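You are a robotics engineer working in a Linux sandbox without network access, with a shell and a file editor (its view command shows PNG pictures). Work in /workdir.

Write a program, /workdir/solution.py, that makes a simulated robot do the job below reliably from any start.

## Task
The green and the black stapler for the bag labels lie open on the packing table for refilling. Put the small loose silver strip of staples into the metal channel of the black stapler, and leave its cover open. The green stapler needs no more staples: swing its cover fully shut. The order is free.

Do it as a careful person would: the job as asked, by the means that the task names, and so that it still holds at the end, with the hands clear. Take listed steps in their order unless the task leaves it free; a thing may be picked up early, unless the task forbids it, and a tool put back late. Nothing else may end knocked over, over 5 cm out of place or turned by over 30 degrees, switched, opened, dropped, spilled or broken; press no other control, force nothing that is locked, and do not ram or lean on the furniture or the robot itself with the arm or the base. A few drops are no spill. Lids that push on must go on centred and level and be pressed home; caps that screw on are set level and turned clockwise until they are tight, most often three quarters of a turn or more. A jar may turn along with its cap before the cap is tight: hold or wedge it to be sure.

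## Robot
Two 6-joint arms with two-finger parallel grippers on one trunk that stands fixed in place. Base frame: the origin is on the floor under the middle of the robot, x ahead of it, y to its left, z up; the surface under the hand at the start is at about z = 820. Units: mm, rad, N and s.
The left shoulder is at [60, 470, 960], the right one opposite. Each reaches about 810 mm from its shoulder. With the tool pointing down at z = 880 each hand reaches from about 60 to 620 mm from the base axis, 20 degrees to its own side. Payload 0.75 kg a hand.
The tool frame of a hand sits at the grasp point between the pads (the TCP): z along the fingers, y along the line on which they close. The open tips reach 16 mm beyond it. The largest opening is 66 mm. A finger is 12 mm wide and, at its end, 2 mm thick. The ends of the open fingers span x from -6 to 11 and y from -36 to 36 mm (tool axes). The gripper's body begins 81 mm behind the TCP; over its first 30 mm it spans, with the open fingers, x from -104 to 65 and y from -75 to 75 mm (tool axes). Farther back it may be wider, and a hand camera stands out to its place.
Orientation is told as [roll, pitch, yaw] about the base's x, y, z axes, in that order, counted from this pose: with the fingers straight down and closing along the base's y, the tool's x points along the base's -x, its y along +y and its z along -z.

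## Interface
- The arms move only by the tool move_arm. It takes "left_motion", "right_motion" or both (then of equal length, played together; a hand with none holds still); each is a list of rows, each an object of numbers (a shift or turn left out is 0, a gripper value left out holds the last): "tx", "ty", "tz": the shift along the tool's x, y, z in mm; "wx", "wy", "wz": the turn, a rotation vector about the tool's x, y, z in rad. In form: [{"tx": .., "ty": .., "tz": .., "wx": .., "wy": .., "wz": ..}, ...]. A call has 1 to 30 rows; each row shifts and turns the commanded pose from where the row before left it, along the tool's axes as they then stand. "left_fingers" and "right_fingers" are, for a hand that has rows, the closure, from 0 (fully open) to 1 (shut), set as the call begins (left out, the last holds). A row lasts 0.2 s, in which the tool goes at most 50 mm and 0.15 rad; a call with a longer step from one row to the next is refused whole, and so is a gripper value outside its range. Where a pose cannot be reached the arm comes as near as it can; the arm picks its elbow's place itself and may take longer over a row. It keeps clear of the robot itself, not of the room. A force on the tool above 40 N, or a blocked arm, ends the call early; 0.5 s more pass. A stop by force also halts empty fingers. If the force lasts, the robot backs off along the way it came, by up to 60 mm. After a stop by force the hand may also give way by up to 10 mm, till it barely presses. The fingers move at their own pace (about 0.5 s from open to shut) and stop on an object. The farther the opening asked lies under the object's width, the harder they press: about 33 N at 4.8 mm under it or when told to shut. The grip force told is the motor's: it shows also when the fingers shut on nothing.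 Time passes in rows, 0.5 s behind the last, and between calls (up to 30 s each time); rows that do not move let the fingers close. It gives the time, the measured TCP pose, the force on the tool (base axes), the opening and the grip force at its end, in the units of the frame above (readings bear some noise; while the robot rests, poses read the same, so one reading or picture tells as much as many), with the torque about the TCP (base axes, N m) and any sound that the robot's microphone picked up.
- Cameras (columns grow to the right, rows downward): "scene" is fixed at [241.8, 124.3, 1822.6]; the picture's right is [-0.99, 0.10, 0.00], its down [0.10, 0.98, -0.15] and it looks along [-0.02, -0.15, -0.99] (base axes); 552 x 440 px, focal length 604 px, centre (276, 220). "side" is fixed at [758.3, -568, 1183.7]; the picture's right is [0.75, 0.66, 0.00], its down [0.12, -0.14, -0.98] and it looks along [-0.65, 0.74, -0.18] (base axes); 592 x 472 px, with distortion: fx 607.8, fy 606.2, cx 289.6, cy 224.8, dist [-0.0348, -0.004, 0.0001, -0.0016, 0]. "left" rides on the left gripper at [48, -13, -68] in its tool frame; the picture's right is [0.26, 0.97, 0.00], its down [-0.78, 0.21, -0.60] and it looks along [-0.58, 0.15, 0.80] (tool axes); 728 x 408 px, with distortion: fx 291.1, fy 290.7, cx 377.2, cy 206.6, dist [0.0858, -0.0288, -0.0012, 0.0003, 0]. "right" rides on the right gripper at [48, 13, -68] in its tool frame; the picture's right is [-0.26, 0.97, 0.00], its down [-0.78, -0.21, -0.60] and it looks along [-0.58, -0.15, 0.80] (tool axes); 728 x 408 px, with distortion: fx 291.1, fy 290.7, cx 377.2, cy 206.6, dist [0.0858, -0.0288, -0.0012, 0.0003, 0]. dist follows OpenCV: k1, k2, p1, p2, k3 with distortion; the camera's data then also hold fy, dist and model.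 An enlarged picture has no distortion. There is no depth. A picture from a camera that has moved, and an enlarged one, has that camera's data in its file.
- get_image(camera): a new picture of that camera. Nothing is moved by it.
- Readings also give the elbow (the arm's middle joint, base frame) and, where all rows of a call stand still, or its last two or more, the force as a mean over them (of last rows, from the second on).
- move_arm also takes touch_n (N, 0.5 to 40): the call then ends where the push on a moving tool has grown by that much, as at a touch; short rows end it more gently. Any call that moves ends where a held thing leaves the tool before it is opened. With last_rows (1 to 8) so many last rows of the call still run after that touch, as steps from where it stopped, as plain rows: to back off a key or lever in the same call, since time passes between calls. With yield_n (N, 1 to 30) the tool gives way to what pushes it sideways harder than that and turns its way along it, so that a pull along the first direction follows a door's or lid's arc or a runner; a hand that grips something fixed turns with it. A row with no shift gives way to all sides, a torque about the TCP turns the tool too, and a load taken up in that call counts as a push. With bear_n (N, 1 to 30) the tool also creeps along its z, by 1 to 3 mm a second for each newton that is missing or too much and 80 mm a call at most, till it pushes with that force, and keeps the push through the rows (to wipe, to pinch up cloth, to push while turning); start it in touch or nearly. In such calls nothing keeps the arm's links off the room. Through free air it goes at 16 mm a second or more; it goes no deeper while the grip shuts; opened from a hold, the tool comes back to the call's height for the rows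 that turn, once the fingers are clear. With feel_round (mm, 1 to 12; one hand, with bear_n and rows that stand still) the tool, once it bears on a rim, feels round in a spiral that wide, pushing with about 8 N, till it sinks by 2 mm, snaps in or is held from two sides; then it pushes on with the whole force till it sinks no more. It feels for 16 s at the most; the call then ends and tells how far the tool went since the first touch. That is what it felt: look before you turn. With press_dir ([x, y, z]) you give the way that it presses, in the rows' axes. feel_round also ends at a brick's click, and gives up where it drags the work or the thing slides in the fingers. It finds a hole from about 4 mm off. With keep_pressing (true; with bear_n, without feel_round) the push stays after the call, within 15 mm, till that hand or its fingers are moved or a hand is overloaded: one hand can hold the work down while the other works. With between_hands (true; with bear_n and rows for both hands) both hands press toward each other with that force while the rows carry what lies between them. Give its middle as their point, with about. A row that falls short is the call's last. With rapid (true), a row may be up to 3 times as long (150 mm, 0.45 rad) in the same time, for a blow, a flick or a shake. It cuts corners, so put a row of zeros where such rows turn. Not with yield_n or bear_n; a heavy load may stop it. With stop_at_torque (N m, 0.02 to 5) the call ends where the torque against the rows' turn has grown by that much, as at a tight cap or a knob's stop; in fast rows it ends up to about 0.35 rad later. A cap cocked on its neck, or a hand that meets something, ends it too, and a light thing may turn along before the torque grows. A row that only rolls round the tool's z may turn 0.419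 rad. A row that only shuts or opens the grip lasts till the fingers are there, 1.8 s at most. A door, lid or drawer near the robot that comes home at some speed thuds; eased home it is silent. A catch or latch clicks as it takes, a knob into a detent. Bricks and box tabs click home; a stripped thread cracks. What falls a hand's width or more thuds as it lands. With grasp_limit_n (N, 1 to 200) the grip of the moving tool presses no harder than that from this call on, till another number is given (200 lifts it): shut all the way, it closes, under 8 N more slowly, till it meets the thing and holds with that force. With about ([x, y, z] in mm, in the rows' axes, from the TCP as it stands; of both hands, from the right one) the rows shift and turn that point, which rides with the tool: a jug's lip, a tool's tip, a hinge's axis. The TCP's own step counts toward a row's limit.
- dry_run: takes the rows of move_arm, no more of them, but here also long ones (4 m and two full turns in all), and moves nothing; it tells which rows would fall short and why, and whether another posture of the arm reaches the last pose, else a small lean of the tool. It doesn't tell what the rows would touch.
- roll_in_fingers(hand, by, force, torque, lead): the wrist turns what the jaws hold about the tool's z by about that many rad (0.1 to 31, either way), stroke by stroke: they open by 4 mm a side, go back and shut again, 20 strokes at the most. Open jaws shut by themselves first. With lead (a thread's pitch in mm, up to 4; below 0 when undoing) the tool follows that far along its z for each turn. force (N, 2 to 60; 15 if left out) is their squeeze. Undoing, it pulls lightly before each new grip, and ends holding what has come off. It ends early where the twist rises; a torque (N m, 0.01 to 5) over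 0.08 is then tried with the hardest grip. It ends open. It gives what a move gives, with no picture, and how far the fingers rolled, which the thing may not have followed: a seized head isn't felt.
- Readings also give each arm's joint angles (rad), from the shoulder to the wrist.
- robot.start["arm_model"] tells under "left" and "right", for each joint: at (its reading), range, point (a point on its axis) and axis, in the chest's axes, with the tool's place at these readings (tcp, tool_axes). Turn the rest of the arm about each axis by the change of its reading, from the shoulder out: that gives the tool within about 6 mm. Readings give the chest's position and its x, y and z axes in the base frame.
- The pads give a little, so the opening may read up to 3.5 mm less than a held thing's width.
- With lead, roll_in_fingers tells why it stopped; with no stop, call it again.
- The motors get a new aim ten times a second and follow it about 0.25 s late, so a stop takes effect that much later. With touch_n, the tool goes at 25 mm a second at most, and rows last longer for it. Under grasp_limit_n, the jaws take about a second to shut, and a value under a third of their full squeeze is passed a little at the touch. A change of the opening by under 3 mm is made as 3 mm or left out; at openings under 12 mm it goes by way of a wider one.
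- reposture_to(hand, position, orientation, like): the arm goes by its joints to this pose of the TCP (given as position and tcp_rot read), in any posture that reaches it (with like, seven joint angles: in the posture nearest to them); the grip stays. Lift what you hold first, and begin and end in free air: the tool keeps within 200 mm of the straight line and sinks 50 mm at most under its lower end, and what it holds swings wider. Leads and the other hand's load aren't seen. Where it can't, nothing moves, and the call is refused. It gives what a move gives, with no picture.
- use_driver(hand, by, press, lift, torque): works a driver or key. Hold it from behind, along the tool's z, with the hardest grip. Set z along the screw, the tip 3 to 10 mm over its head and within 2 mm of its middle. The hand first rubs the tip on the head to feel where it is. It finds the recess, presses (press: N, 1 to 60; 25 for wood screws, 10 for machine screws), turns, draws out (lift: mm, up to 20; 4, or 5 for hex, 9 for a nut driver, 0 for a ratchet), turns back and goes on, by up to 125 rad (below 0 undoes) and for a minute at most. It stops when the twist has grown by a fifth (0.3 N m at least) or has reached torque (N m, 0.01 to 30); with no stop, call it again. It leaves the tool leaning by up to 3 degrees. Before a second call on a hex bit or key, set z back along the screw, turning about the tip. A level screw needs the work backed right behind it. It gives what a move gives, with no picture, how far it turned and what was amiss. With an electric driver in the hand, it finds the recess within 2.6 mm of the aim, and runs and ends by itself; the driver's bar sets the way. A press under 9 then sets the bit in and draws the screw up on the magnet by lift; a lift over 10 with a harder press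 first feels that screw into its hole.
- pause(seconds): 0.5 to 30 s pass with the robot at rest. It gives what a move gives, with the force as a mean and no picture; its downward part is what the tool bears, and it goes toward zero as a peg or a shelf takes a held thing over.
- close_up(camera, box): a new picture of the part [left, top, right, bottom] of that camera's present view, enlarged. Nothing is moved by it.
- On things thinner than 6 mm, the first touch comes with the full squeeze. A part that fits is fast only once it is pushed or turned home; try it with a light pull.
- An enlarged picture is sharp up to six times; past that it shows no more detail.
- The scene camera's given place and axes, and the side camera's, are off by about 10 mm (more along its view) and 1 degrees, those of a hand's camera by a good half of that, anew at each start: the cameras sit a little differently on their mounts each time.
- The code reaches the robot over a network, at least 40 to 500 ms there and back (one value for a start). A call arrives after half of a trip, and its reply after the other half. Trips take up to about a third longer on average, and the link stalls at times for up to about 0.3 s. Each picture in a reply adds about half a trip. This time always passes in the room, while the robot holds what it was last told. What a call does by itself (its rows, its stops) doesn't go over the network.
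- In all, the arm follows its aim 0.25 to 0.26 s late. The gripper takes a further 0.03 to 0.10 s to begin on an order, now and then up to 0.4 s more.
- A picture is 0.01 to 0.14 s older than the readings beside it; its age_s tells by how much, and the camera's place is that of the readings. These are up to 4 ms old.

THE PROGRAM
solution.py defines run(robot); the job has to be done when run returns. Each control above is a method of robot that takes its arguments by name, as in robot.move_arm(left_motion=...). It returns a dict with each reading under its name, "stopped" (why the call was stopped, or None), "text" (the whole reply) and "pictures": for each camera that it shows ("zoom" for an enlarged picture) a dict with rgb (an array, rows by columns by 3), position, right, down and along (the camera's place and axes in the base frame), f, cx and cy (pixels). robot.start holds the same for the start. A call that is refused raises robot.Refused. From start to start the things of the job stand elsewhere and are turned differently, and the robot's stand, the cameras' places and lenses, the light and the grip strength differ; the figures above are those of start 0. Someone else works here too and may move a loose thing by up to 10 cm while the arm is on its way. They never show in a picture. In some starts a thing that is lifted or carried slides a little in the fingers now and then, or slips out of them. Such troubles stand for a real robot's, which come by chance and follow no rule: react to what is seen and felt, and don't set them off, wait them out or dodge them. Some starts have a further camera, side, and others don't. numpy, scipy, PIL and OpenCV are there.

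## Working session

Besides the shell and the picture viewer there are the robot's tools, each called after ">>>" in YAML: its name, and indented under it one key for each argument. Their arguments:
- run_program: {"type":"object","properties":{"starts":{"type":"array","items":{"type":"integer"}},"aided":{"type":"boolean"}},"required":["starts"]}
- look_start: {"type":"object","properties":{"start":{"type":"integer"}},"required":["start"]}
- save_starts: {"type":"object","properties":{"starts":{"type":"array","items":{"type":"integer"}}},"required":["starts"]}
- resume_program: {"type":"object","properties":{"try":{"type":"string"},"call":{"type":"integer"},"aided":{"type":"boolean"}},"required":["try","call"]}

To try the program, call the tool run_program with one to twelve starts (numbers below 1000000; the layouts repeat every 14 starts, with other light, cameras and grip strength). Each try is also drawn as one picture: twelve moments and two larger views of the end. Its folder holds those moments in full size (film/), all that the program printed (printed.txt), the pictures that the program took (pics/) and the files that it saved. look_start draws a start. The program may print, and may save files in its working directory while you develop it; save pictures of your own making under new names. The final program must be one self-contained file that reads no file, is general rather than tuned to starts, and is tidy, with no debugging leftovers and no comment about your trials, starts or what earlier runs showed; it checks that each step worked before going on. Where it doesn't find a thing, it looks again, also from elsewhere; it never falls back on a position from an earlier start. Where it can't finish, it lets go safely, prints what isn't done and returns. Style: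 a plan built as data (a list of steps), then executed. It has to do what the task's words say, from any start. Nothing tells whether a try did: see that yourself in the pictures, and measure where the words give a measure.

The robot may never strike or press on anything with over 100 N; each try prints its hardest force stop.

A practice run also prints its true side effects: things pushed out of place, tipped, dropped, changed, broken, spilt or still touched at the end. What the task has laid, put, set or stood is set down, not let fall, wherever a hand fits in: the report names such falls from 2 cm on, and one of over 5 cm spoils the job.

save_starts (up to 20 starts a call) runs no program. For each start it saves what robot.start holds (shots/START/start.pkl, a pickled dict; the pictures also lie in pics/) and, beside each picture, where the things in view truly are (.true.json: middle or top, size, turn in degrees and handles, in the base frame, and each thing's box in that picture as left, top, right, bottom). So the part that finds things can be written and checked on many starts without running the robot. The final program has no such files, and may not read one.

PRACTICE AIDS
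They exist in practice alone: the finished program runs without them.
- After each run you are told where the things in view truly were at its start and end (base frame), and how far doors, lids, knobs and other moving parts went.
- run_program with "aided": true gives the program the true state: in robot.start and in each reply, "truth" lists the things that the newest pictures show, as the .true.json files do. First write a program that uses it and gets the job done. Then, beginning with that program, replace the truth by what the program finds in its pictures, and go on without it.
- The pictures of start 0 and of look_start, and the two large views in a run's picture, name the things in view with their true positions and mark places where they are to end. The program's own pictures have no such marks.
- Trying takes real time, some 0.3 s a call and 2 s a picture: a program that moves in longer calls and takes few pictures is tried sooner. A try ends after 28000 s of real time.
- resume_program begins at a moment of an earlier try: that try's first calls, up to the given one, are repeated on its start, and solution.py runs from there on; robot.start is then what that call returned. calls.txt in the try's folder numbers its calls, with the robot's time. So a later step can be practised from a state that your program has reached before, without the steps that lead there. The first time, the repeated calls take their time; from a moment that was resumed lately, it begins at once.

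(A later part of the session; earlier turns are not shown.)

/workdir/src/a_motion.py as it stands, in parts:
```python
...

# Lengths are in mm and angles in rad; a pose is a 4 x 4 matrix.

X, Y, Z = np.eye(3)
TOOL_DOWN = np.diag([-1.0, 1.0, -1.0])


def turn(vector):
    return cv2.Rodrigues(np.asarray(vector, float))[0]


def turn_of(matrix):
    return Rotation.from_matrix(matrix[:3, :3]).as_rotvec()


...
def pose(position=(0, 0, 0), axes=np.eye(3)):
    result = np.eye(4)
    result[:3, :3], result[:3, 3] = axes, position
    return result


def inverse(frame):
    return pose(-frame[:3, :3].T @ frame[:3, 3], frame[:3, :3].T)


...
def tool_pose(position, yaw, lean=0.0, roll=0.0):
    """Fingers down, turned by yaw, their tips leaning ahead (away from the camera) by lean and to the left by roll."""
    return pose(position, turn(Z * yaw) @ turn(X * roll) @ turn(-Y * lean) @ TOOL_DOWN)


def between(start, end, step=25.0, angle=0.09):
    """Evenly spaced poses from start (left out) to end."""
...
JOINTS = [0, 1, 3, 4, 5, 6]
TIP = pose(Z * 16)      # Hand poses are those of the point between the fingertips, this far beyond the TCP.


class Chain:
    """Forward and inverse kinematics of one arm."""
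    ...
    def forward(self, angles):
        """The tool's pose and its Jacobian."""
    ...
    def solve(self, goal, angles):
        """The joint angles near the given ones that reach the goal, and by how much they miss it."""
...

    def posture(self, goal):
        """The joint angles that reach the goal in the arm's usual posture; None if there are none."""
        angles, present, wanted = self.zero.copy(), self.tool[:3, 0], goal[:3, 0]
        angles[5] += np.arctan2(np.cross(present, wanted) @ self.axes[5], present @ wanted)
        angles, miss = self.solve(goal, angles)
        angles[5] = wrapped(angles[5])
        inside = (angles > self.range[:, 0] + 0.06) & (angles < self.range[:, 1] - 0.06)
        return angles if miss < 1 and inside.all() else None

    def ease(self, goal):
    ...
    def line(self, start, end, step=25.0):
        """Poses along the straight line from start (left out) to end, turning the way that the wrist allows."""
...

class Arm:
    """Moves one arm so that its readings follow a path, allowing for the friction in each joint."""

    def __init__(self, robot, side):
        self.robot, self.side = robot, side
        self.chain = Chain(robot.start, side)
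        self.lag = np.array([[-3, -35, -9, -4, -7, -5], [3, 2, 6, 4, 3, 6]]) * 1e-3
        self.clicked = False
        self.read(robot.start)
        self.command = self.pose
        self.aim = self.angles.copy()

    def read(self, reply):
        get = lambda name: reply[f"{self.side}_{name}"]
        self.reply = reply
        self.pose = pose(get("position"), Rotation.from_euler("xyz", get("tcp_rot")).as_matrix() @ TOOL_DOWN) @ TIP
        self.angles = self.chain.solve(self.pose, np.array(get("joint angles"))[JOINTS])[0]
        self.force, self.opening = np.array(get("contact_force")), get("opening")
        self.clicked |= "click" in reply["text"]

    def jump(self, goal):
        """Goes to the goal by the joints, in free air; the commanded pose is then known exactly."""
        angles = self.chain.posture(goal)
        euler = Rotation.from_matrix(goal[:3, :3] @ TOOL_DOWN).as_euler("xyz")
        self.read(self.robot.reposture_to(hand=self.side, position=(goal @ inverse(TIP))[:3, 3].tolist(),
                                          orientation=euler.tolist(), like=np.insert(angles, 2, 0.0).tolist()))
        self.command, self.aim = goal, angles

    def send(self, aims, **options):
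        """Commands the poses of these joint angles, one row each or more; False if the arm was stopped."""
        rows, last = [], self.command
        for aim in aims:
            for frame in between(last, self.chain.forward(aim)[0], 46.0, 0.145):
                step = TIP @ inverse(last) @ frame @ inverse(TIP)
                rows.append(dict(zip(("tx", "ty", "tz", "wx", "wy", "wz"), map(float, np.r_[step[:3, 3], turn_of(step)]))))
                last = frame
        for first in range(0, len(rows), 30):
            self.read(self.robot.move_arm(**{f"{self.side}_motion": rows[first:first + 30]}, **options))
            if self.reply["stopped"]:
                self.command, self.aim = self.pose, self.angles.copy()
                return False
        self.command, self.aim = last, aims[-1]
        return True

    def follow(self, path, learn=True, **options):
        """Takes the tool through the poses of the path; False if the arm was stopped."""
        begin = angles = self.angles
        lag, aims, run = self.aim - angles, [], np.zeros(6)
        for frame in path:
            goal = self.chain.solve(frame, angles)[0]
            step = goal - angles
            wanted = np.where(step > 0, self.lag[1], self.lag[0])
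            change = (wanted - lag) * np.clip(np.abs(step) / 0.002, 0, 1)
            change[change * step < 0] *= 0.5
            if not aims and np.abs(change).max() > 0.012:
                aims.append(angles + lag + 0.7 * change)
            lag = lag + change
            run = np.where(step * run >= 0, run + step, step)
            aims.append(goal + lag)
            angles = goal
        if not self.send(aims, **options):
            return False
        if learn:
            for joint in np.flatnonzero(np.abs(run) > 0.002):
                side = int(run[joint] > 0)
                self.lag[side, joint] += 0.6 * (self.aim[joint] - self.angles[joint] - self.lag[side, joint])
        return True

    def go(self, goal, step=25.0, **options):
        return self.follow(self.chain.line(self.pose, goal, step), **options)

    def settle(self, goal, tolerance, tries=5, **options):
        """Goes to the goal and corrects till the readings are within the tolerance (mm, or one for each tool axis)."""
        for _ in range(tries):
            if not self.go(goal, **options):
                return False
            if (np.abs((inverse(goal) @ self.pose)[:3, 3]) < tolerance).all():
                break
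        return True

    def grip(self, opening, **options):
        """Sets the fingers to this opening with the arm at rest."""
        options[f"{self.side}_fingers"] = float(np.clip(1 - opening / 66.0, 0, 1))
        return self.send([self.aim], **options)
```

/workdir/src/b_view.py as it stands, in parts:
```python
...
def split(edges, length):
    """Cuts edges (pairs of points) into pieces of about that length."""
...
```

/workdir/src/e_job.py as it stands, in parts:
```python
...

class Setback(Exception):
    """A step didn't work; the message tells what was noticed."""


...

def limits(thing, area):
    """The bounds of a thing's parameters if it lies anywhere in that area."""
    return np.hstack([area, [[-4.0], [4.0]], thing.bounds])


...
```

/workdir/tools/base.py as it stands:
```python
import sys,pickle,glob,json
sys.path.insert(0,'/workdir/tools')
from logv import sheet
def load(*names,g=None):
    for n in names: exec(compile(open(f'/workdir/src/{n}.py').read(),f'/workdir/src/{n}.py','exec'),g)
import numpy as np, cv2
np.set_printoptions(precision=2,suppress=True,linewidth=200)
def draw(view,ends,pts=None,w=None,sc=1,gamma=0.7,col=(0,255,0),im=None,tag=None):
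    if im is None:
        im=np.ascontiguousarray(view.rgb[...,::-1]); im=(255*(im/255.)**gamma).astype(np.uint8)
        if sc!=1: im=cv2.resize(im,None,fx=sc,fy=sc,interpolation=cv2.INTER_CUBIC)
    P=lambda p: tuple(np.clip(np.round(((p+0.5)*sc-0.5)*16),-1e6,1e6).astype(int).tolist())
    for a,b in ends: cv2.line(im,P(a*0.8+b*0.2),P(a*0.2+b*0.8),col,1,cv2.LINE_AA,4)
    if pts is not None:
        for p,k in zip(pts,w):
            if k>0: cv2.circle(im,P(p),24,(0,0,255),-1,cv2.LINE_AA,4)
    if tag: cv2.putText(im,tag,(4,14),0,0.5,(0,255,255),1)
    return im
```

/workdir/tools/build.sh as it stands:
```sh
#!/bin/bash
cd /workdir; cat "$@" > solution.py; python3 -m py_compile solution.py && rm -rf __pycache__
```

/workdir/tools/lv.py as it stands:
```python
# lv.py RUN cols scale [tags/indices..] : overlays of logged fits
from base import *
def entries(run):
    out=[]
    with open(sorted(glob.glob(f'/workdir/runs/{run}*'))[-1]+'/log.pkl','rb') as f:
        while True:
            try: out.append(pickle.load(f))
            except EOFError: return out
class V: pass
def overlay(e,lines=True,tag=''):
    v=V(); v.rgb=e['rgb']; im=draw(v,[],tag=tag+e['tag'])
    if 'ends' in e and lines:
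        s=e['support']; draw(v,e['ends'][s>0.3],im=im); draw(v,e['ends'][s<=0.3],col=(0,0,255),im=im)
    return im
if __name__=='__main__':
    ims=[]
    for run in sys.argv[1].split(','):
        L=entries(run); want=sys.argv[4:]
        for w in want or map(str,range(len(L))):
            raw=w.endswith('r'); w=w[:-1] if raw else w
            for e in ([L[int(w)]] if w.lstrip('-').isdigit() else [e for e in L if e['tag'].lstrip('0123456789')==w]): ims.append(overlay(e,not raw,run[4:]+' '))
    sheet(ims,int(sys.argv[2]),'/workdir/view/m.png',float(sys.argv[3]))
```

```bash
cd /workdir && cat > tools/idplot.py <<'EOF'
import pickle,sys,numpy as np,cv2
D=pickle.load(open(sys.argv[1]+'/id.pkl','rb'))
aim=np.array([d[1] for d in D])*1e3; q=np.array([d[2] for d in D])*1e3
im=np.full((900,1500,3),255,np.uint8)
for j in range(6):
    ox,oy=(j%2)*750,(j//2)*300; a=aim[:,j]-q[0,j]; b=q[:,j]-q[0,j]; lo,hi=min(a.min(),b.min()),max(a.max(),b.max())
    P=lambda k,v:(int(ox+30+k*700/len(D)),int(oy+285-(v-lo)/(hi-lo)*270))
    for v in range(int(lo//10)*10,int(hi)+1,10): cv2.line(im,P(0,v),P(len(D),v),(225,225,225)); cv2.putText(im,str(v),(ox,P(0,v)[1]),0,.35,(0,0,0))
    for k in range(len(D)): cv2.circle(im,P(k,a[k]),2,(255,0,0),-1); cv2.circle(im,P(k,b[k]),2,(0,0,255),-1)
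    cv2.putText(im,f'j{j}',(ox+40,oy+20),0,.6,(0,0,0))
cv2.imwrite('/workdir/view/m.png',im)
np.set_printoptions(precision=1,suppress=True,linewidth=200)
for k,d in enumerate(D):
    if d[0]!='stair': print(d[0],aim[k]-q[k])
EOF
python3 tools/idplot.py runs/013_start2
```

```text
rest [ 1.1 -4.1 -4.   0.6  7.   2.4]
rest [ 1.2 -4.8 -3.9  0.2  5.7  2.6]
rest [ 1.1 -4.5 -5.   0.3  6.6  2.6]
rest [ 0.8 -4.5 -6.1  0.3  7.6  2.2]
rev1 [ -4.  -47.4 -13.9  -3.3  -4.6  -8.8]
rest [ -3.6 -44.4 -13.   -2.1  -3.6  -7. ]
rev1 [ 2.6 -3.8  1.   5.9  6.1  5.1]
rest [ 1.7 -5.5  1.5  7.   4.2  2.6]
rev1 [ -3.1 -47.7 -15.2  -2.   -1.2  -8.6]
rest [ -3.4 -47.  -11.9  -0.3  -2.3  -9.7]
rev1 [ 5.  -7.6  6.  -0.9  4.8  7.2]
rest [ 4.4 -9.4  6.7 -1.4  1.9  6.7]
rev4 [ -1.8 -45.5 -13.6  -6.8  -2.5  -0.8]
rest [ -2.1 -45.6 -11.1  -6.6  -3.9  -1.1]
rev4 [ 3.3 -6.4  3.2  0.9  4.2  2.5]
rest [ 3.1 -7.4  3.5  0.4  1.9  2.5]
rev4 [ -3.1 -44.7 -17.4  -2.4   1.2  -5.5]
rest [ -2.7 -42.3 -14.5  -0.8  -0.4  -5.7]
rev4 [ 3.2 -4.3 -0.3  1.9  5.6 -2. ]
rest [ 2.6 -7.2 -0.1  1.5  1.2 -0.7]
```

View /workdir/view/m.png

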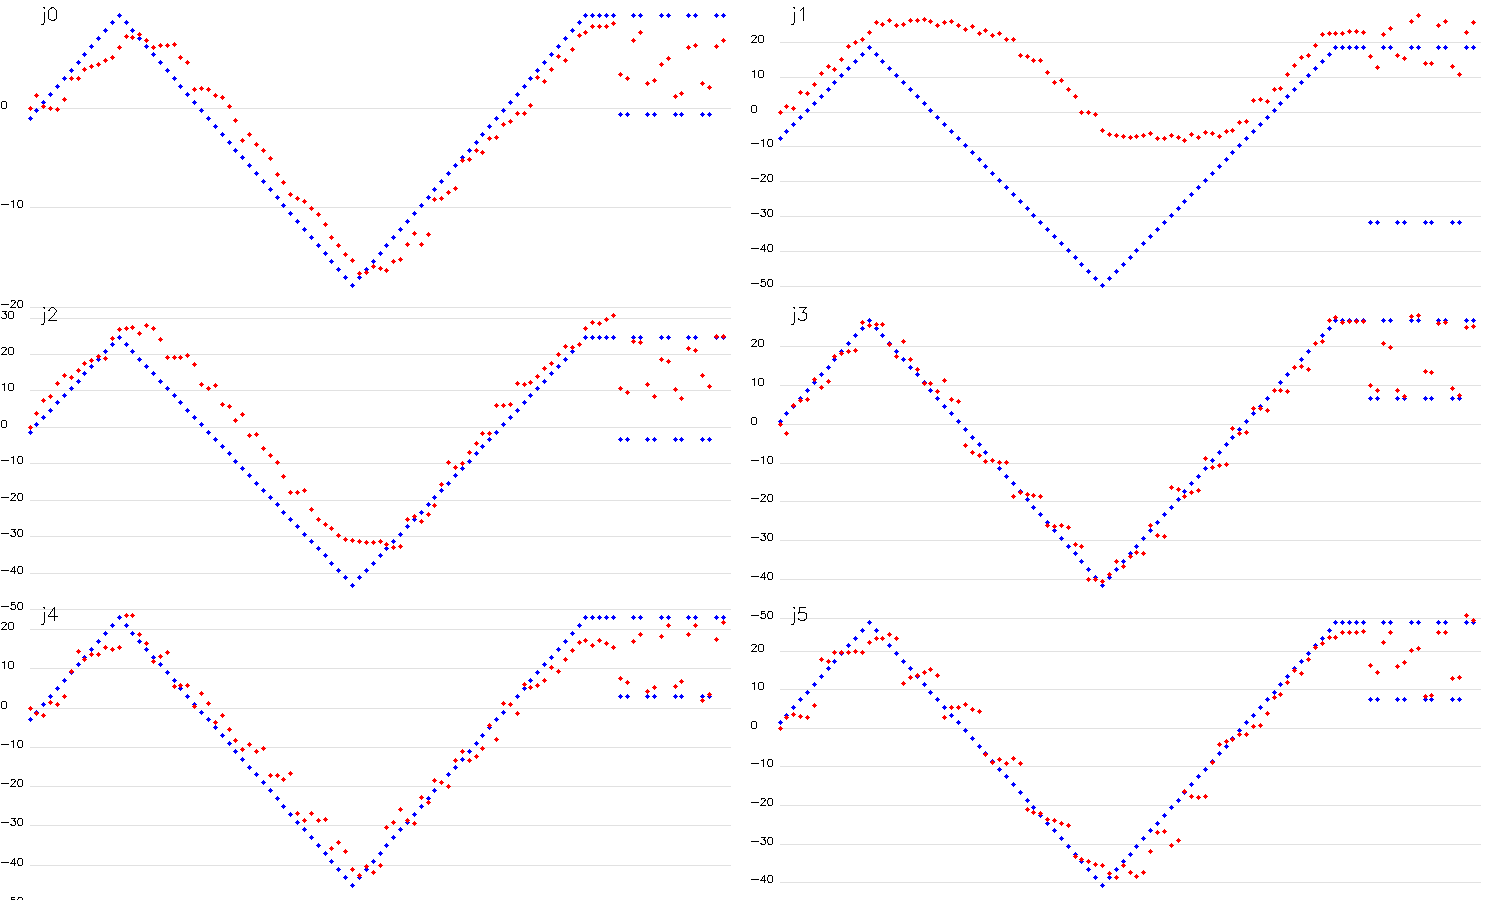

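```bash
cd /workdir && python3 - <<'EOF'
p='src/a_motion.py'; s=open(p).read()
a=s.index('class Arm:')
s=s[:a]+'''class Arm:
    """Moves one arm so that its readings follow a path, allowing for the friction in each joint."""

    def __init__(self, robot, side):
        self.robot, self.side = robot, side
        self.chain = Chain(robot.start, side)
        # By how much the aim of each joint leads its reading while it falls, and while it grows.
        self.lag = np.array([[-2.5, -38, -11, -2, -3, -4], [2.5, -1, 2, 2, 3, 4]]) * 1e-3
        self.clicked = False
        self.read(robot.start)
        self.lose_command()

    def read(self, reply):
        get = lambda name: reply[f"{self.side}_{name}"]
        self.reply, self.opening = reply, get("opening")
        self.pose = pose(get("position"), Rotation.from_euler("xyz", get("tcp_rot")).as_matrix() @ TOOL_DOWN) @ TIP
        self.angles = self.chain.solve(self.pose, np.array(get("joint angles"))[JOINTS])[0]
        self.clicked |= "click" in reply["text"]

    def lose_command(self):
        """At the start and after a stop, the commanded pose is known only roughly."""
        self.command, self.aim, self.exact = self.pose, self.angles.copy(), False

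    def regain_command(self):
        """Commands an absolute pose, in free air, so that the commanded pose is known exactly again."""
        if not self.exact:
            aim = self.angles + self.lag.mean(0)
            goal = self.chain.forward(aim)[0]
            euler = Rotation.from_matrix(goal[:3, :3] @ TOOL_DOWN).as_euler("xyz")
            self.read(self.robot.reposture_to(hand=self.side, position=(goal @ inverse(TIP))[:3, 3].tolist(),
                                              orientation=euler.tolist(), like=np.insert(aim, 2, 0.0).tolist()))
            self.command, self.aim, self.exact = goal, aim, True

    def send(self, aims, **options):
        """Commands the poses of these joint angles, one row each or more; False if the arm was stopped."""
        rows, last = [], self.command
        for aim in aims:
            for frame in between(last, self.chain.forward(aim)[0], 46.0, 0.145):
                step = TIP @ inverse(last) @ frame @ inverse(TIP)
                rows.append(dict(zip(("tx", "ty", "tz", "wx", "wy", "wz"), map(float, np.r_[step[:3, 3], turn_of(step)]))))
                last = frame
        for first in range(0, len(rows), 30):
            self.read(self.robot.move_arm(**{f"{self.side}_motion": rows[first:first + 30]}, **options))
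            if self.reply["stopped"]:
                self.lose_command()
                return False
        self.command, self.aim = last, aims[-1]
        return True

    def learn(self, directions, gain):
        """Updates the lags of the joints that have just been driven in these directions."""
        for joint in np.flatnonzero(directions):
            side = int(directions[joint] > 0)
            surprise = np.clip(self.aim[joint] - self.angles[joint] - self.lag[side, joint], -0.02, 0.02)
            self.lag[:, joint] += gain * surprise * np.where(np.arange(2) == side, 1.0, 0.4)

    def follow(self, path):
        """Takes the tool through the poses of the path; False if the arm was stopped."""
        angles = self.angles
        lag, aims, run = self.aim - angles, [], np.zeros(6)
        for frame in path:
            goal = self.chain.solve(frame, angles)[0]
            step = goal - angles
            change = (np.where(step > 0, self.lag[1], self.lag[0]) - lag) * np.clip(np.abs(step) / 0.002, 0, 1)
            if not aims and np.abs(change).max() > 0.012:
                aims.append(angles + lag + 0.7 * change)
            lag = lag + change
            run = np.where(step * run >= 0, run + step, step)
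            aims.append(goal + lag)
            angles = goal
        moved = self.send(aims)
        if moved:
            self.learn(run * (np.abs(run) > 0.01), 0.5)
        return moved

    def go(self, goal, step=25.0):
        return self.follow(self.chain.line(self.pose, goal, step))

    def resting(self):
        """An aim at which no joint creeps."""
        middle, play = self.lag.mean(0), 0.2 * np.abs(self.lag[1] - self.lag[0]) + 0.001
        return self.angles + np.clip(self.aim - self.angles, middle - play, middle + play)

    def nudge(self, goal, tolerance):
        """One small shift toward the goal, by the three big joints only, as those of the wrist stick and slip."""
        weights = goal[:3, :3].T / np.asarray(tolerance)[:, None]
        slopes = np.vstack([weights @ self.chain.forward(self.angles)[1][:3, :3], np.diag([30.0, 100, 200])])
        step = np.r_[np.linalg.lstsq(slopes, np.r_[weights @ (goal - self.pose)[:3, 3], 0, 0, 0], rcond=None)[0], 0, 0, 0]
        step[np.abs(step) < [0.0003, 0.001, 0.0015, 1, 1, 1]] = 0
        aim = np.where(step == 0, self.resting(), self.angles + 0.85 * step + np.where(step > 0, self.lag[1], self.lag[0]))
        moved = self.send([aim])
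        if moved:
            self.learn(step, 0.35)
        return moved

    def settle(self, goal, tolerance, tries=8):
        """Goes to the goal till the readings are within the tolerances along the tool's axes; False if it was stopped."""
        for _ in range(tries):
            miss = inverse(goal) @ self.pose
            if np.linalg.norm(miss[:3, 3]) > 7 or np.linalg.norm(turn_of(miss)) > 0.022:
                moved = self.go(goal)
            elif (np.abs(miss[:3, 3]) > tolerance).any():
                moved = self.nudge(goal, tolerance)
            else:
                break
            if not moved:
                return False
        return True

    def grip(self, opening, **options):
        """Sets the fingers to this opening with the arm at rest."""
        options[f"{self.side}_fingers"] = float(np.clip(1 - opening / 66.0, 0, 1))
        return self.send([self.resting()], **options)
'''
open(p,'w').write(s)
EOF
cat > src/t_id.py <<'EOF'
def run(robot):
    np.set_printoptions(precision=1,suppress=True,linewidth=200)
    A=Arm(robot,'left'); A.regain_command(); f=open('dev.txt','w')
    n=[0]; send=A.send
    def cs(*a,**k): n[0]+=1; return send(*a,**k)
    A.send=cs
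    for base in (tool_pose([400,60,925],-0.785,0.3),tool_pose([430,10,925],0.6,0.05,0.1)):
      A.go(pose(Z*80)@base)
      for rep in range(4):
        o=''
        G=base@pose([0,rep*0.7,0])
        for h,tol in ((14,[3,1,1.5]),(5,[3,.3,.8])):
            g=G@pose(-Z*h); n[0]=0; A.settle(g,tol); o+=f' {n[0]} {(inverse(g)@A.pose)[:3,3]}'
        A.nudge(G,[3,.3,.8]); o+=f' | down {(inverse(G)@A.pose)[:3,3]}'
        A.grip(20+10*(rep%2)); o+=f' grip {(inverse(G)@A.pose)[:3,3]} {np.degrees(turn_of(inverse(G)@A.pose))} el {A.angles[2]:.2f}'
        print(o,file=f)
      print((A.lag*1000).round().astype(int).tolist(),file=f)
    f.close()
EOF
tools/build.sh src/a_motion.py src/t_id.py
```

```text
(no output)
```

>>> run_program:
  starts: [7,8]

```text
start 7: the program ran to its end; ended at 114 s after 78 calls; force stops 6, the hardest at 62 N; side effects: none; picture: runs/014_start7/film.png
truly, at the start (base frame, mm): staple strip middle [438.0, 27.0, 822.0], turned 31.0 degrees; black stapler staple channel top [432.0, -72.0, 848.0], turned -45.0 degrees; green stapler cover middle [350.0, -220.0, 865.0], turned to 125.0 degrees (shut 4.0, open 125.0); green stapler magazine middle [415.0, -285.0, 843.0], turned to 14.0 degrees (shut 14.0, open 0.0); green stapler middle [412.0, -282.0, 835.0], turned -45.0 degrees; sweet bun middle [603.0, 500.0, 839.0]; sweet bun middle [547.0, 619.0, 839.0]; sweet bun middle [610.0, 442.0, 839.0]; sweet bun middle [604.0, 620.0, 839.0]; paper label middle [536.0, 268.0, 820.0], its own corners [[502.0, 265.0, 820.0], [517.0, 239.0, 820.0], [570.0, 270.0, 820.0], [555.0, 296.0, 820.0]], 100% lying open; sweet bun middle [659.0, 505.0, 838.0]; open film bag middle [664.0, 477.0, 835.0]; sweet bun middle [666.0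, 447.0, 839.0]; open film bag middle [577.0, 677.0, 835.0]; paper label middle [540.0, 250.0, 820.0], its own corners [[507.0, 241.0, 820.0], [526.0, 218.0, 820.0], [573.0, 258.0, 820.0], [554.0, 281.0, 821.0]], 100% lying open; labelled bun bag middle [638.0, -422.0, 856.0], turned -120.0 degrees
truly, at the end (base frame, mm): staple strip middle [438.0, 27.0, 822.0], turned 31.0 degrees; black stapler staple channel top [435.0, -66.0, 848.0], turned -41.0 degrees; green stapler cover middle [350.0, -220.0, 865.0], turned to 125.0 degrees (shut 4.0, open 125.0); sweet bun middle [550.0, 89.0, 838.0]; sweet bun middle [546.0, 34.0, 839.0]; sweet bun middle [607.0, 83.0, 839.0]; open film bag middle [601.0, 54.0, 835.0]; paper label middle [582.0, 162.0, 821.0], its own corners [[548.0, 158.0, 821.0], [564.0, 133.0, 820.0], [616.0, 166.0, 820.0], [600.0, 191.0, 821.0]], 100% lying open; paper label middle [576.0, 178.0, 821.0], its own corners [[543.0, 169.0, 821.0], [562.0, 146.0, 820.0], [609.0, 186.0, 820.0], [590.0, 209.0, 821.0]], 100% lying open; paper label middle [558.0, 196.0, 821.0], its own corners [[525.0, 185.0, 821.0], [546.0, 164.0, 820.0], [591.0, 207.0, 820.0], [570.0, 228.0, 821.0]], 100% lying open; paper label middle [543.0, 205.0, 821.0], its own corners [[542.0, 239.0, 821.0], [515.0, 225.0, 821.0], [544.0, 170.0, 820.0], [571.0, 185.0, 820.0]], 100% lying open; sweet bun middle [599.0, 26.0, 839.0]; paper label middle [532.0, 222.0, 820.0], its own corners [[525.0, 256.0, 821.0], [501.0, 237.0, 820.0], [539.0, 188.0, 820.0], [563.0, 207.0, 820.0]], 100% lying open; paper label middle [548.0, 226.0, 821.0], its own corners [[552.0, 192.0, 821.0], [577.0, 208.0, 821.0], [544.0, 260.0, 821.0], [519.0, 244.0, 821.0]], 100% lying open; paper label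 middle [568.0, 232.0, 820.0], its own corners [[568.0, 197.0, 820.0], [595.0, 211.0, 820.0], [568.0, 266.0, 821.0], [541.0, 253.0, 821.0]], 100% lying open; paper label middle [540.0, 250.0, 820.0], its own corners [[507.0, 241.0, 820.0], [526.0, 218.0, 820.0], [573.0, 258.0, 820.0], [554.0, 281.0, 821.0]], 100% lying open
truly, parts that move: green stapler cover turns from 4 (shut) to 125 (open) degrees: 125 at the start, 125 to 125 on the way, 125 at the end; green stapler magazine turns from 14 (shut) to 0 (open) degrees: 14 at the start, 14 to 14 on the way, 14 at the end; black stapler cover turns from 4 (shut) to 125 (open) degrees: 125 at the start, 125 to 125 on the way, 125 at the end; black stapler magazine turns from 14 (shut) to 0 (open) degrees: 14 at the start, 14 to 14 on the way, 14 at the end; staple drawer slides from 0 (shut) to 300 (open) mm: 0 at the start, 0 to 0 on the way, 0 at the end

start 8: the program ran to its end; ended at 225 s after 132 calls; force stops 8, the hardest at 59 N; side effects: none; picture: runs/014_start8/film.png
truly, at the start (base frame, mm): staple strip middle [314.0, 198.0, 822.0], turned 78.0 degrees; black stapler staple channel top [432.0, -72.0, 848.0], turned -45.0 degrees; green stapler cover middle [350.0, -220.0, 865.0], turned to 125.0 degrees (shut 4.0, open 125.0); green stapler magazine middle [415.0, -285.0, 843.0], turned to 14.0 degrees (shut 14.0, open 0.0); green stapler middle [412.0, -282.0, 835.0], turned -45.0 degrees; sweet bun middle [603.0, 500.0, 839.0]; sweet bun middle [547.0, 619.0, 839.0]; sweet bun middle [610.0, 442.0, 839.0]; black stapler magazine middle [422.0, -62.0, 845.0], turned to 14.0 degrees (shut 14.0, open 0.0); sweet bun middle [546.0, 677.0, 839.0]; sweet bun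 middle [604.0, 620.0, 839.0]; sweet bun middle [659.0, 505.0, 838.0]; paper label middle [536.0, 268.0, 820.0], its own corners [[502.0, 265.0, 820.0], [517.0, 240.0, 820.0], [570.0, 271.0, 820.0], [555.0, 296.0, 820.0]], 100% lying open; open film bag middle [664.0, 477.0, 835.0]; black stapler cover middle [345.0, 15.0, 872.0], turned to 125.0 degrees (shut 4.0, open 125.0); sweet bun middle [666.0, 447.0, 839.0]
truly, at the end (base frame, mm): staple strip middle [314.0, 198.0, 822.0], turned 78.0 degrees; black stapler staple channel top [523.0, -25.0, 833.0], turned -36.0 degrees; green stapler cover middle [350.0, -220.0, 865.0], turned to 125.0 degrees (shut 4.0, open 125.0); black stapler middle [502.0, -20.0, 834.0], turned -50.0 degrees; black stapler cover middle [480.0, 84.0, 834.0], turned to 108.1 degrees (shut 4.0, open 125.0); black stapler magazine middle [512.0, -16.0, 834.0], turned to 14.0 degrees (shut 14.0, open 0.0); paper label middle [534.0, -49.0, 820.0], its own corners [[523.0, -82.0, 820.0], [553.0, -78.0, 820.0], [544.0, -17.0, 820.0], [515.0, -21.0, 820.0]], 100% lying open; sweet bun middle [564.0, 32.0, 839.0]; staple drawer middle [462.0, -20.0, 725.0], slid to 0.0 (shut 0.0, open 300.0); sweet bun middle [564.0, 88.0, 838.0]; green stapler magazine middle [415.0, -285.0, 843.0], turned to 14.0 degrees (shut 14.0, open 0.0); green stapler middle [412.0, -282.0, 835.0], turned -45.0 degrees; sweet bun middle [621.0, 29.0, 839.0]; open film bag middle [621.0, 58.0, 834.0]; sweet bun middle [621.0, 87.0, 839.0]; paper label middle [543.0, 205.0, 821.0], its own corners [[542.0, 239.0, 821.0], [515.0, 225.0, 821.0], [544.0, 171.0, 820.0], [571.0, 185.0, 820.0]], 100% lying open
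truly, parts that move: green stapler cover turns from 4 (shut) to 125 (open) degrees: 125 at the start, 125 to 125 on the way, 125 at the end; green stapler magazine turns from 14 (shut) to 0 (open) degrees: 14 at the start, 14 to 14 on the way, 14 at the end; black stapler magazine turns from 14 (shut) to 0 (open) degrees: 14 at the start, 14 to 14 on the way, 14 at the end; black stapler cover turns from 4 (shut) to 125 (open) degrees: 125 at the start, 108.1 to 125 on the way, 108.1 at the end; staple drawer slides from 0 (shut) to 300 (open) mm: 0 at the start, 0 to 0 on the way, 0 at the end; label drawer slides from 0 (shut) to 300 (open) mm: 0 at the start, 0 to 0 on the way, 0 at the end
```

```bash
cd /workdir && cat runs/014*/dev.txt
```

```text
 1 [ 0.2 -0.5 -0.3] 1 [0.2 0.1 0. ] | down [2.5 0.7 0.8] grip [2.5 0.9 1.3] [ 0.1  0.6 -0.3] el 1.40
 2 [-0.2 -0.3 -0.2] 1 [-0.5  0.2 -0.7] | down [ 0.7  0.1 -2.1] grip [ 1.  -0.8 -1.7] [0.  0.3 0. ] el 1.40
 2 [ 0.7 -0.1  0.3] 2 [-0.6  0.1 -0.1] | down [ 1.   0.6 -0.6] grip [ 1.9 -0.   1.1] [ 0.4  0.8 -0.2] el 1.40
 1 [ 1.1 -0.4  1. ] 1 [1.3 0.1 0.6] | down [ 2.6 -0.  -0.4] grip [ 3.3 -0.2 -0.1] [-0.3  0.5  0.1] el 1.41
[[-2, -42, -14, -2, -3, -3], [3, -3, 3, 2, 4, 4]]
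 1 [  9.9 101.1 124.2] 2 [  3.9 119.1 115.7] | down [ 55.5  46.  -20.3] grip [ 52.5  49.6 -34.8] [ 0.9 -3.9 14.4] el 0.48
 3 [-13.5 372.9 137.2] 1 [ -6.1 124.7 119.4] | down [115.5  70.7 -34.5] grip [106.   70.3 -39.1] [-4.9 -6.4 14.6] el 0.25
 8 [ 27.3 106.4  23.7] 3 [ 153.2 -123.   -62.6] | down [ 150.7 -122.9  -64.3] grip [  37.3 -146.9  -51.3] [  8.2  74.2 -86.1] el 0.30
 2 [-53.  -59.1  70.1] 2 [-57.6   0.9 111.4] | down [-67.6  20.   18. ] grip [-99.7  27.7  37.3] [  0.3  26.6 -66.3] el 0.76
[[-107, -125, 22, -104, -121, -123], [-8, -2, 136, -64, -18, -44]]
 1 [ 0.6 -0.1  0.7] 8 [ 0.8 -0.1  0.6] | down [ 1.5  0.2 -3.2] grip [ 1.6  0.3 -2.8] [-0.1 -0.  -0.3] el 1.41
 1 [ 0.6 -0.1  0.8] 7 [-0.4  0.1  0.7] | down [ 1.   0.7 -1.1] grip [ 1.3  0.6 -0.6] [-0.1  0.2 -0.5] el 1.40
 1 [-0.2  0.  -0.2] 1 [-0.1 -0.3 -0.1] | down [1.7 0.1 0.4] grip [3.  0.  0.2] [-0.1  0.6  0. ] el 1.40
 1 [0.8 0.4 0.7] 1 [0.7 0.1 0.4] | down [2.9 0.1 0.7] grip [3.5 0.1 1.7] [-0.2  1.   0. ] el 1.40
[[-2, -45, -16, -3, -5, -4], [3, -4, 0, 2, 3, 5]]
 2 [  7.  134.8 116.8] 8 [103.5 197.8 109.5] | down [-168.6  164.1  -97.4] grip [-169.8  172.1  -97.5] [ -5.   13.2 -19.4] el 0.42
 7 [-185.   340.6  118.3] 7 [-110.6  394.   109. ] | down [325.3 425.   -8.2] grip [322.6 423.2  -7.8] [ -5.7 -53.5  35.1] el 1.46
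 4 [103.  -72.5  84.7] 2 [  9.8 -15.1  91.2] | down [-41.8  27.3  41.8] grip [-53.2  32.4  42.6] [10.  -9.9 11.6] el 1.04
 4 [ -5.9  81.8 110.1] 2 [-26.2  98.3 102.5] | down [ 88.6  45.8 -31.8] grip [ 74.5  50.9 -29.8] [ -6.6 -18.6  39.1] el 0.43
[[-50, -50, -9, -153, -37, -184], [37, 93, 123, -50, 133, -109]]
```

```bash
cd /workdir && grep -i -m8 "stop" runs/014_start7/calls.txt | cut -c1-260; sed -n 1,4p runs/014_start7/calls.txt | cut -c1-200; python3 - <<'EOF'
p='src/a_motion.py'; s=open(p).read()
s=s.replace('''# Lengths are in mm and angles in rad; a pose is a 4 x 4 matrix.
''','''# Lengths are in mm and angles in rad; a pose is a 4 x 4 matrix.


class Setback(Exception):
    """A step didn't work; the message tells what was noticed."""


def require(condition, complaint):
    if not condition:
        raise Setback(complaint)

''')
s=s.replace('''        """Commands the poses of these joint angles, one row each or more; False if the arm was stopped."""''','''        """Commands the poses of these joint angles, one row each or more."""''')
s=s.replace('''                self.lose_command()
                return False
        self.command, self.aim = last, aims[-1]
        return True
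''','''                self.lose_command()
                raise Setback(f"the {self.side} arm was {self.reply['stopped'].split(';')[0]}")
        self.command, self.aim = last, aims[-1]
''')
s=s.replace('''        # By how much the aim of each joint leads its reading while it falls, and while it grows.
        self.lag = np.array([[-2.5, -38, -11, -2, -3, -4], [2.5, -1, 2, 2, 3, 4]]) * 1e-3
''','''        self.lag = USUAL_LAG.copy()
''')
s=s.replace('''TIP = pose(Z * 16)      # Hand poses are those of the point between the fingertips, this far beyond the TCP.
''','''TIP = pose(Z * 16)      # Hand poses are those of the point between the fingertips, this far beyond the TCP.
# By how much the aim of each joint leads its reading while it falls, and while it grows.
USUAL_LAG = np.array([[-2.5, -40, -13, -2, -3, -4], [2.5, -2, 2, 2, 3, 4]]) * 1e-3
''')
s=s.replace('''            self.lag[:, joint] += gain * surprise * np.where(np.arange(2) == side, 1.0, 0.4)
''','''            self.lag[:, joint] += gain * surprise * np.where(np.arange(2) == side, 1.0, 0.4)
        leeway = np.array([4, 22, 12, 6, 6, 6]) * 1e-3
        self.lag = np.clip(self.lag, USUAL_LAG - leeway, USUAL_LAG + leeway)
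''')
s=s.replace('''        """Takes the tool through the poses of the path; False if the arm was stopped."""''','''        """Takes the tool through the poses of the path."""''')
s=s.replace('''            goal = self.chain.solve(frame, angles)[0]
            step = goal - angles
''','''            goal, miss = self.chain.solve(frame, angles)
            step = goal - angles
            require(miss < 1 and self.chain.allows(goal) and np.abs(step).max() < 0.6 and goal[2] > min(0.5, angles[2]),
                    f"the {self.side} arm can't reach there")
''')
s=s.replace('''        moved = self.send(aims)
        if moved:
            self.learn(run * (np.abs(run) > 0.01), 0.5)
        return moved
''','''        self.send(aims)
        self.learn(run * (np.abs(run) > 0.01), 0.5)
''')
s=s.replace("        return self.follow(self.chain.line","        self.follow(self.chain.line")
s=s.replace('''        moved = self.send([aim])
        if moved:
            self.learn(step, 0.35)
        return moved
''','''        self.send([aim])
        self.learn(step, 0.35)
''')
a=s.index('    def settle('); b=s.index('    def grip(')
s=s[:a]+'''    def settle(self, goal, tolerance, tries=8):
        """Goes to the goal, and corrects till the readings are within the tolerances along the tool's axes."""
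        for _ in range(tries):
            miss = inverse(goal) @ self.pose
            if np.linalg.norm(miss[:3, 3]) > 7 or np.linalg.norm(turn_of(miss)) > 0.022:
                self.go(goal)
            elif (np.abs(miss[:3, 3]) > tolerance).any():
                self.nudge(goal, tolerance)
            else:
                break

'''+s[b:]
s=s.replace("        return self.send([self.resting()], **options)","        self.send([self.resting()], **options)")
s=s.replace('''        inside = (angles > self.range[:, 0] + 0.06) & (angles < self.range[:, 1] - 0.06)
        return angles if miss < 1 and inside.all() else None
''','''        return angles if miss < 1 and self.allows(angles, 0.08) else None
''')
s=s.replace('''    def posture(self, goal):''','''    def allows(self, angles, margin=0.0):
        return ((angles > self.range[:, 0] + margin) & (angles < self.range[:, 1] - margin)).all()

    def posture(self, goal):''')
open(p,'w').write(s)
p='src/e_job.py'; s=open(p).read()
a=s.index('class Setback'); b=s.index('def limits(')
open(p,'w').write(s[:a]+s[b:])
EOF
cat > src/t_id.py <<'EOF'
def run(robot):
    np.set_printoptions(precision=1,suppress=True,linewidth=200)
    A=Arm(robot,'left'); A.regain_command(); f=open('dev.txt','w')
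    n=[0,0]; send=A.send
    def cs(*a,**k):
        n[0]+=1; send(*a,**k); n[1]=max(n[1],np.linalg.norm(A.reply['left_contact_force']))
    A.send=cs
    A.go(tool_pose([440,110,1000],0.6,0.1,-0.3))
    for roll in (-0.14,-0.10,-0.06,-0.03):
      base=tool_pose([447,35,900],0.7,0.0,roll)
      for rep in range(2):
       try:
        o=''; n[1]=0
        G=base@pose([0,rep*0.7,0])
        for h,tol in ((25,[3,3,3]),(5,[1.5,1,.8])):
            g=G@pose(-Z*h); n[0]=0; A.settle(g,tol); o+=f' {n[0]} {(inverse(g)@A.pose)[:3,3]}'
        n[0]=0; A.settle(G,[1.5,1,.6]); o+=f' | down {n[0]} {(inverse(G)@A.pose)[:3,3]}'
        A.grip(20+10*(rep%2)); o+=f' grip {(inverse(G)@A.pose)[:3,3]} el {A.angles[2]:.2f} F {n[1]:.0f}'
        print(o,file=f)
       except Setback as e: print(o,e,A.angles[2],A.reply['text'][:300],file=f); f.close(); return
      print((A.lag*1000).round().astype(int).tolist(),file=f)
    f.close()
EOF
tools/build.sh src/a_motion.py src/t_id.py
```

```text
1 0.8 s reposture_to
2 5.2 s move_arm
3 6.7 s move_arm
4 7.6 s move_arm
```

>>> run_program:
  starts: [2]

```text
start 2: the program ran to its end; ended at 59 s after 68 calls; force stops 0; side effects: none; picture: runs/015_start2/film.png
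truly, at the start (base frame, mm): staple strip middle [319.0, 237.0, 822.0], turned -21.0 degrees; black stapler staple channel top [382.0, 28.0, 848.0], turned -45.0 degrees; green stapler cover middle [300.0, -120.0, 865.0], turned to 125.0 degrees (shut 4.0, open 125.0); black stapler cover middle [295.0, 115.0, 872.0], turned to 125.0 degrees (shut 4.0, open 125.0); green stapler magazine middle [365.0, -185.0, 843.0], turned to 14.0 degrees (shut 14.0, open 0.0); black stapler magazine middle [372.0, 38.0, 845.0], turned to 14.0 degrees (shut 14.0, open 0.0); green stapler middle [362.0, -182.0, 835.0], turned -45.0 degrees; black stapler middle [369.0, 41.0, 835.0], turned -45.0 degrees; paper label middle [482.0, 48.0, 820.0], its own corners [[470.0, 16.0, 820.0], [500.0, 19.0, 820.0], [494.0, 80.0, 820.0], [464.0, 77.0, 820.0]], 100% lying open; sweet bun middle [514.0, 131.0, 839.0]; sweet bun middle [513.0, 188.0, 838.0]; sweet bun middle [571.0, 129.0, 839.0]; open film bag middle [571.0, 158.0, 835.0]; sweet bun middle [571.0, 187.0, 839.0]; staple drawer middle [412.0, 80.0, 725.0], slid to 0.0 (shut 0.0, open 300.0); labelled bun bag middle [588.0, -322.0, 856.0], turned -120.0 degrees
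truly, at the end (base frame, mm): staple strip middle [319.0, 237.0, 822.0], turned -21.0 degrees; black stapler staple channel top [382.0, 28.0, 848.0], turned -45.0 degrees; green stapler cover middle [300.0, -120.0, 865.0], turned to 125.0 degrees (shut 4.0, open 125.0); paper label middle [482.0, 48.0, 820.0], its own corners [[470.0, 16.0, 820.0], [500.0, 19.0, 820.0], [494.0, 80.0, 820.0], [464.0, 77.0, 820.0]], 100% lying open; black stapler magazine middle [372.0, 38.0, 845.0], turned to 14.0 degrees (shut 14.0, open 0.0); black stapler middle [369.0, 41.0, 835.0], turned -45.0 degrees; sweet bun middle [514.0, 131.0, 839.0]; sweet bun middle [571.0, 129.0, 839.0]; black stapler cover middle [295.0, 115.0, 872.0], turned to 125.0 degrees (shut 4.0, open 125.0); sweet bun middle [513.0, 188.0, 838.0]; open film bag middle [571.0, 158.0, 835.0]; staple drawer middle [412.0, 80.0, 725.0], slid to 0.0 (shut 0.0, open 300.0); sweet bun middle [571.0, 187.0, 839.0]; green stapler magazine middle [365.0, -185.0, 843.0], turned to 14.0 degrees (shut 14.0, open 0.0); green stapler middle [362.0, -182.0, 835.0], turned -45.0 degrees; paper label middle [532.0, 262.0, 821.0], its own corners [[498.0, 258.0, 821.0], [514.0, 233.0, 820.0], [566.0, 266.0, 820.0], [550.0, 291.0, 821.0]], 100% lying open
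truly, parts that move: green stapler cover turns from 4 (shut) to 125 (open) degrees: 125 at the start, 125 to 125 on the way, 125 at the end; black stapler cover turns from 4 (shut) to 125 (open) degrees: 125 at the start, 125 to 125 on the way, 125 at the end; green stapler magazine turns from 14 (shut) to 0 (open) degrees: 14 at the start, 14 to 14 on the way, 14 at the end; black stapler magazine turns from 14 (shut) to 0 (open) degrees: 14 at the start, 14 to 14 on the way, 14 at the end; staple drawer slides from 0 (shut) to 300 (open) mm: 0 at the start, 0 to 0 on the way, 0 at the end
```

```bash
cd /workdir && cat runs/015*/dev.txt
```

```text
 3 [0.2 1.9 2.8] 6 [0.2 0.2 0.7] | down 2 [0.  0.1 0.5] grip [-0.5  0.3  1.5] el 0.83 F 30
 1 [-1.   0.9 -0.2] 5 [0.7 0.1 0.4] | down 7 [0.  0.5 0.5] grip [-0.   0.9  1.7] el 0.86 F 29
[[-2, -48, -18, -3, -4, -4], [4, -5, -1, 3, 6, 5]]
 1 [-0.6  1.1  0.9] 1 [0.5 0.5 0.6] | down 5 [-0.1  0.1  0.3] grip [-0.1  0.1  1.6] el 0.75 F 33
 1 [ 0.7 -0.5 -2.7] 2 [-0.1  0.9  0.7] | down 8 [-0.2 -0.4 -1.1] grip [-0.6 -0.7 -1.4] el 0.77 F 33
[[-2, -50, -16, -3, -2, -4], [4, -6, -9, 3, 2, 5]]
 1 [0.6 0.6 1.5] 8 [-0.1 -0.9  0.7] | down 2 [-0.3  0.2 -0.4] grip [ 0.1 -0.3 -0.4] el 0.67 F 39
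 2 [-0.  -1.2 -1.9] 3 [ 0.1 -0.2  0.1] | down 2 [-0.3  0.2  0.4] grip [ 0.1 -1.6 -2.8] el 0.64 F 36
[[-2, -46, -22, -3, -3, -4], [3, -3, -10, 3, 5, 5]]
 the left arm can't reach there 0.6358236472604328 clock: 59.2
left_position: [446.7, 35.1, 918.8]
left_tcp_rot: [-0.061, -0.002, 0.698]
left_contact_force: [-8.9, 9.3, -1.6]
left_wrist_torque: [0.11, -0.02, 0.05]
left_opening: 30.4
left_finger_force: 0.0
left_joint angles: [0.843, 0.888, 0.0, 0.634, 0.002, 1.56, 1.541]
left_elbow: [240.0, 268.0, 11
```

```bash
cd /workdir && python3 - <<'EOF'
p='src/a_motion.py'; s=open(p).read()
s=s.replace("        self.send([aim])\n","        self.send([aim] * 4)\n")
s=s.replace("        self.send(aims)\n        self.learn(run","        self.send(aims + aims[-1:] * 2)\n        self.learn(run")
open(p,'w').write(s)
EOF
cat > src/t_id.py <<'EOF'
def run(robot):
    np.set_printoptions(precision=1,suppress=True,linewidth=200)
    A=Arm(robot,'left'); A.regain_command(); f=open('dev.txt','w')
    n=[0,0]; send=A.send
    def cs(*a,**k):
        n[0]+=1; send(*a,**k); n[1]=max(n[1],np.linalg.norm(A.reply['left_contact_force']))
    A.send=cs
    base=tool_pose([410,0,915],-0.785,0.4)
    A.go(pose(Z*70)@base); A.grip(10)
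    R={0:[],1:[],2:[]}; DN=[]; N=[]
    for rep in range(18):
        G=base@pose([0,rep*0.3,0])
        for h,tol in ((10,[3,2,2]),(4,[3,.3,.8])):
            g=G@pose(-Z*h); n[0]=0; A.settle(g,tol)
        N.append(n[0]); A.nudge(G,[3,.3,.8]); DN.append((inverse(G)@A.pose)[:3,3]); P=A.pose
        if rep%3==0: A.grip(20)
        elif rep%3==1: A.send([A.aim],left_fingers=0.7)
        else: A.read(robot.pause(seconds=1))
        R[rep%3].append((inverse(P)@A.pose)[:3,3]); A.grip(10)
    print(N,A.angles[2],n[1],'\ndown',np.array(DN).T,file=f)
    for k in R: print(k,np.array(R[k]).T.round(1).tolist(),file=f)
    print((A.lag*1000).round().astype(int).tolist(),file=f)
    f.close()
EOF
tools/build.sh src/a_motion.py src/t_id.py
```

```text
(no output)
```

>>> run_program:
  starts: [2]

```text
start 2: the program ran to its end; ended at 201 s after 153 calls; force stops 0; side effects: none; picture: runs/016_start2/film.png
truly, at the start (base frame, mm): staple strip middle [319.0, 237.0, 822.0], turned -21.0 degrees; black stapler staple channel top [382.0, 28.0, 848.0], turned -45.0 degrees; green stapler cover middle [300.0, -120.0, 865.0], turned to 125.0 degrees (shut 4.0, open 125.0); black stapler cover middle [295.0, 115.0, 872.0], turned to 125.0 degrees (shut 4.0, open 125.0); green stapler magazine middle [365.0, -185.0, 843.0], turned to 14.0 degrees (shut 14.0, open 0.0); black stapler magazine middle [372.0, 38.0, 845.0], turned to 14.0 degrees (shut 14.0, open 0.0); green stapler middle [362.0, -182.0, 835.0], turned -45.0 degrees; black stapler middle [369.0, 41.0, 835.0], turned -45.0 degrees; paper label middle [482.0, 48.0, 820.0], its own corners [[470.0, 16.0, 820.0], [500.0, 19.0, 820.0], [494.0, 80.0, 820.0], [464.0, 77.0, 820.0]], 100%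 lying open; sweet bun middle [514.0, 131.0, 839.0]; sweet bun middle [513.0, 188.0, 838.0]; sweet bun middle [571.0, 129.0, 839.0]; open film bag middle [571.0, 158.0, 835.0]; sweet bun middle [571.0, 187.0, 839.0]; staple drawer middle [412.0, 80.0, 725.0], slid to 0.0 (shut 0.0, open 300.0); labelled bun bag middle [588.0, -322.0, 856.0], turned -120.0 degrees
truly, at the end (base frame, mm): staple strip middle [319.0, 237.0, 822.0], turned -21.0 degrees; black stapler staple channel top [382.0, 28.0, 848.0], turned -45.0 degrees; green stapler cover middle [300.0, -120.0, 865.0], turned to 125.0 degrees (shut 4.0, open 125.0); black stapler magazine middle [372.0, 38.0, 845.0], turned to 14.0 degrees (shut 14.0, open 0.0); black stapler middle [369.0, 41.0, 835.0], turned -45.0 degrees; paper label middle [482.0, 48.0, 820.0], its own corners [[470.0, 16.0, 820.0], [500.0, 19.0, 820.0], [494.0, 80.0, 820.0], [464.0, 77.0, 820.0]], 100% lying open; black stapler cover middle [295.0, 115.0, 872.0], turned to 125.0 degrees (shut 4.0, open 125.0); sweet bun middle [514.0, 131.0, 839.0]; staple drawer middle [412.0, 80.0, 725.0], slid to 0.0 (shut 0.0, open 300.0); sweet bun middle [571.0, 129.0, 839.0]; green stapler magazine middle [365.0, -185.0, 843.0], turned to 14.0 degrees (shut 14.0, open 0.0); sweet bun middle [513.0, 188.0, 838.0]; green stapler middle [362.0, -182.0, 835.0], turned -45.0 degrees; open film bag middle [571.0, 158.0, 835.0]; sweet bun middle [571.0, 187.0, 839.0]; paper label middle [532.0, 262.0, 821.0], its own corners [[498.0, 258.0, 821.0], [514.0, 233.0, 820.0], [566.0, 266.0, 820.0], [550.0, 291.0, 821.0]], 100% lying open
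truly, parts that move: green stapler cover turns from 4 (shut) to 125 (open) degrees: 125 at the start, 125 to 125 on the way, 125 at the end; black stapler cover turns from 4 (shut) to 125 (open) degrees: 125 at the start, 125 to 125 on the way, 125 at the end; green stapler magazine turns from 14 (shut) to 0 (open) degrees: 14 at the start, 14 to 14 on the way, 14 at the end; black stapler magazine turns from 14 (shut) to 0 (open) degrees: 14 at the start, 14 to 14 on the way, 14 at the end; staple drawer slides from 0 (shut) to 300 (open) mm: 0 at the start, 0 to 0 on the way, 0 at the end
```

```bash
cd /workdir && cat runs/016*/dev.txt
```

```text
[2, 2, 5, 4, 3, 4, 5, 4, 6, 2, 6, 7, 2, 6, 2, 4, 6, 6] 1.2473763554898816 25.20119044807209 
down [[ 3.   2.   4.2  3.6  1.9  4.4  3.9  2.8  2.5  3.2  1.7  2.7  2.6  1.5  4.2  3.7  1.8  2.6]
 [-0.2 -0.4  0.1 -0.  -0.   0.1  0.3 -0.   0.1  0.2 -0.1 -0.1 -0.3  0.2  0.   0.4  0.4  0. ]
 [-2.  -2.  -0.7 -1.5 -2.7  0.6 -0.2 -3.5 -2.1  1.7 -0.7  0.4 -1.6 -1.2 -0.3  1.1 -2.3 -2. ]]
0 [[0.2, 0.5, -0.1, 0.3, 0.1, -0.4], [-0.0, 0.1, -0.1, 0.1, 0.0, 0.0], [0.2, 0.7, -0.1, 0.1, -0.2, -0.2]]
1 [[0.9, 2.4, 0.2, 1.7, -0.6, 2.2], [0.0, 0.3, -0.2, 0.2, -0.1, 0.2], [1.9, 2.5, 0.3, 2.1, 0.2, 2.8]]
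2 [[-0.3, -0.3, 0.1, -0.4, -0.3, -0.1], [-0.0, -0.0, 0.1, 0.1, -0.1, 0.1], [0.0, -0.1, 0.3, -0.1, -0.1, 0.2]]
[[-3, -46, -16, -2, -2, -1], [2, -4, 0, 2, 0, 7]]
```

```bash
cd /workdir
cd tools && python3 lv.py 012 2 1.1 23r 27r 31r 32r 26 26r
```

```text
(no output)
```

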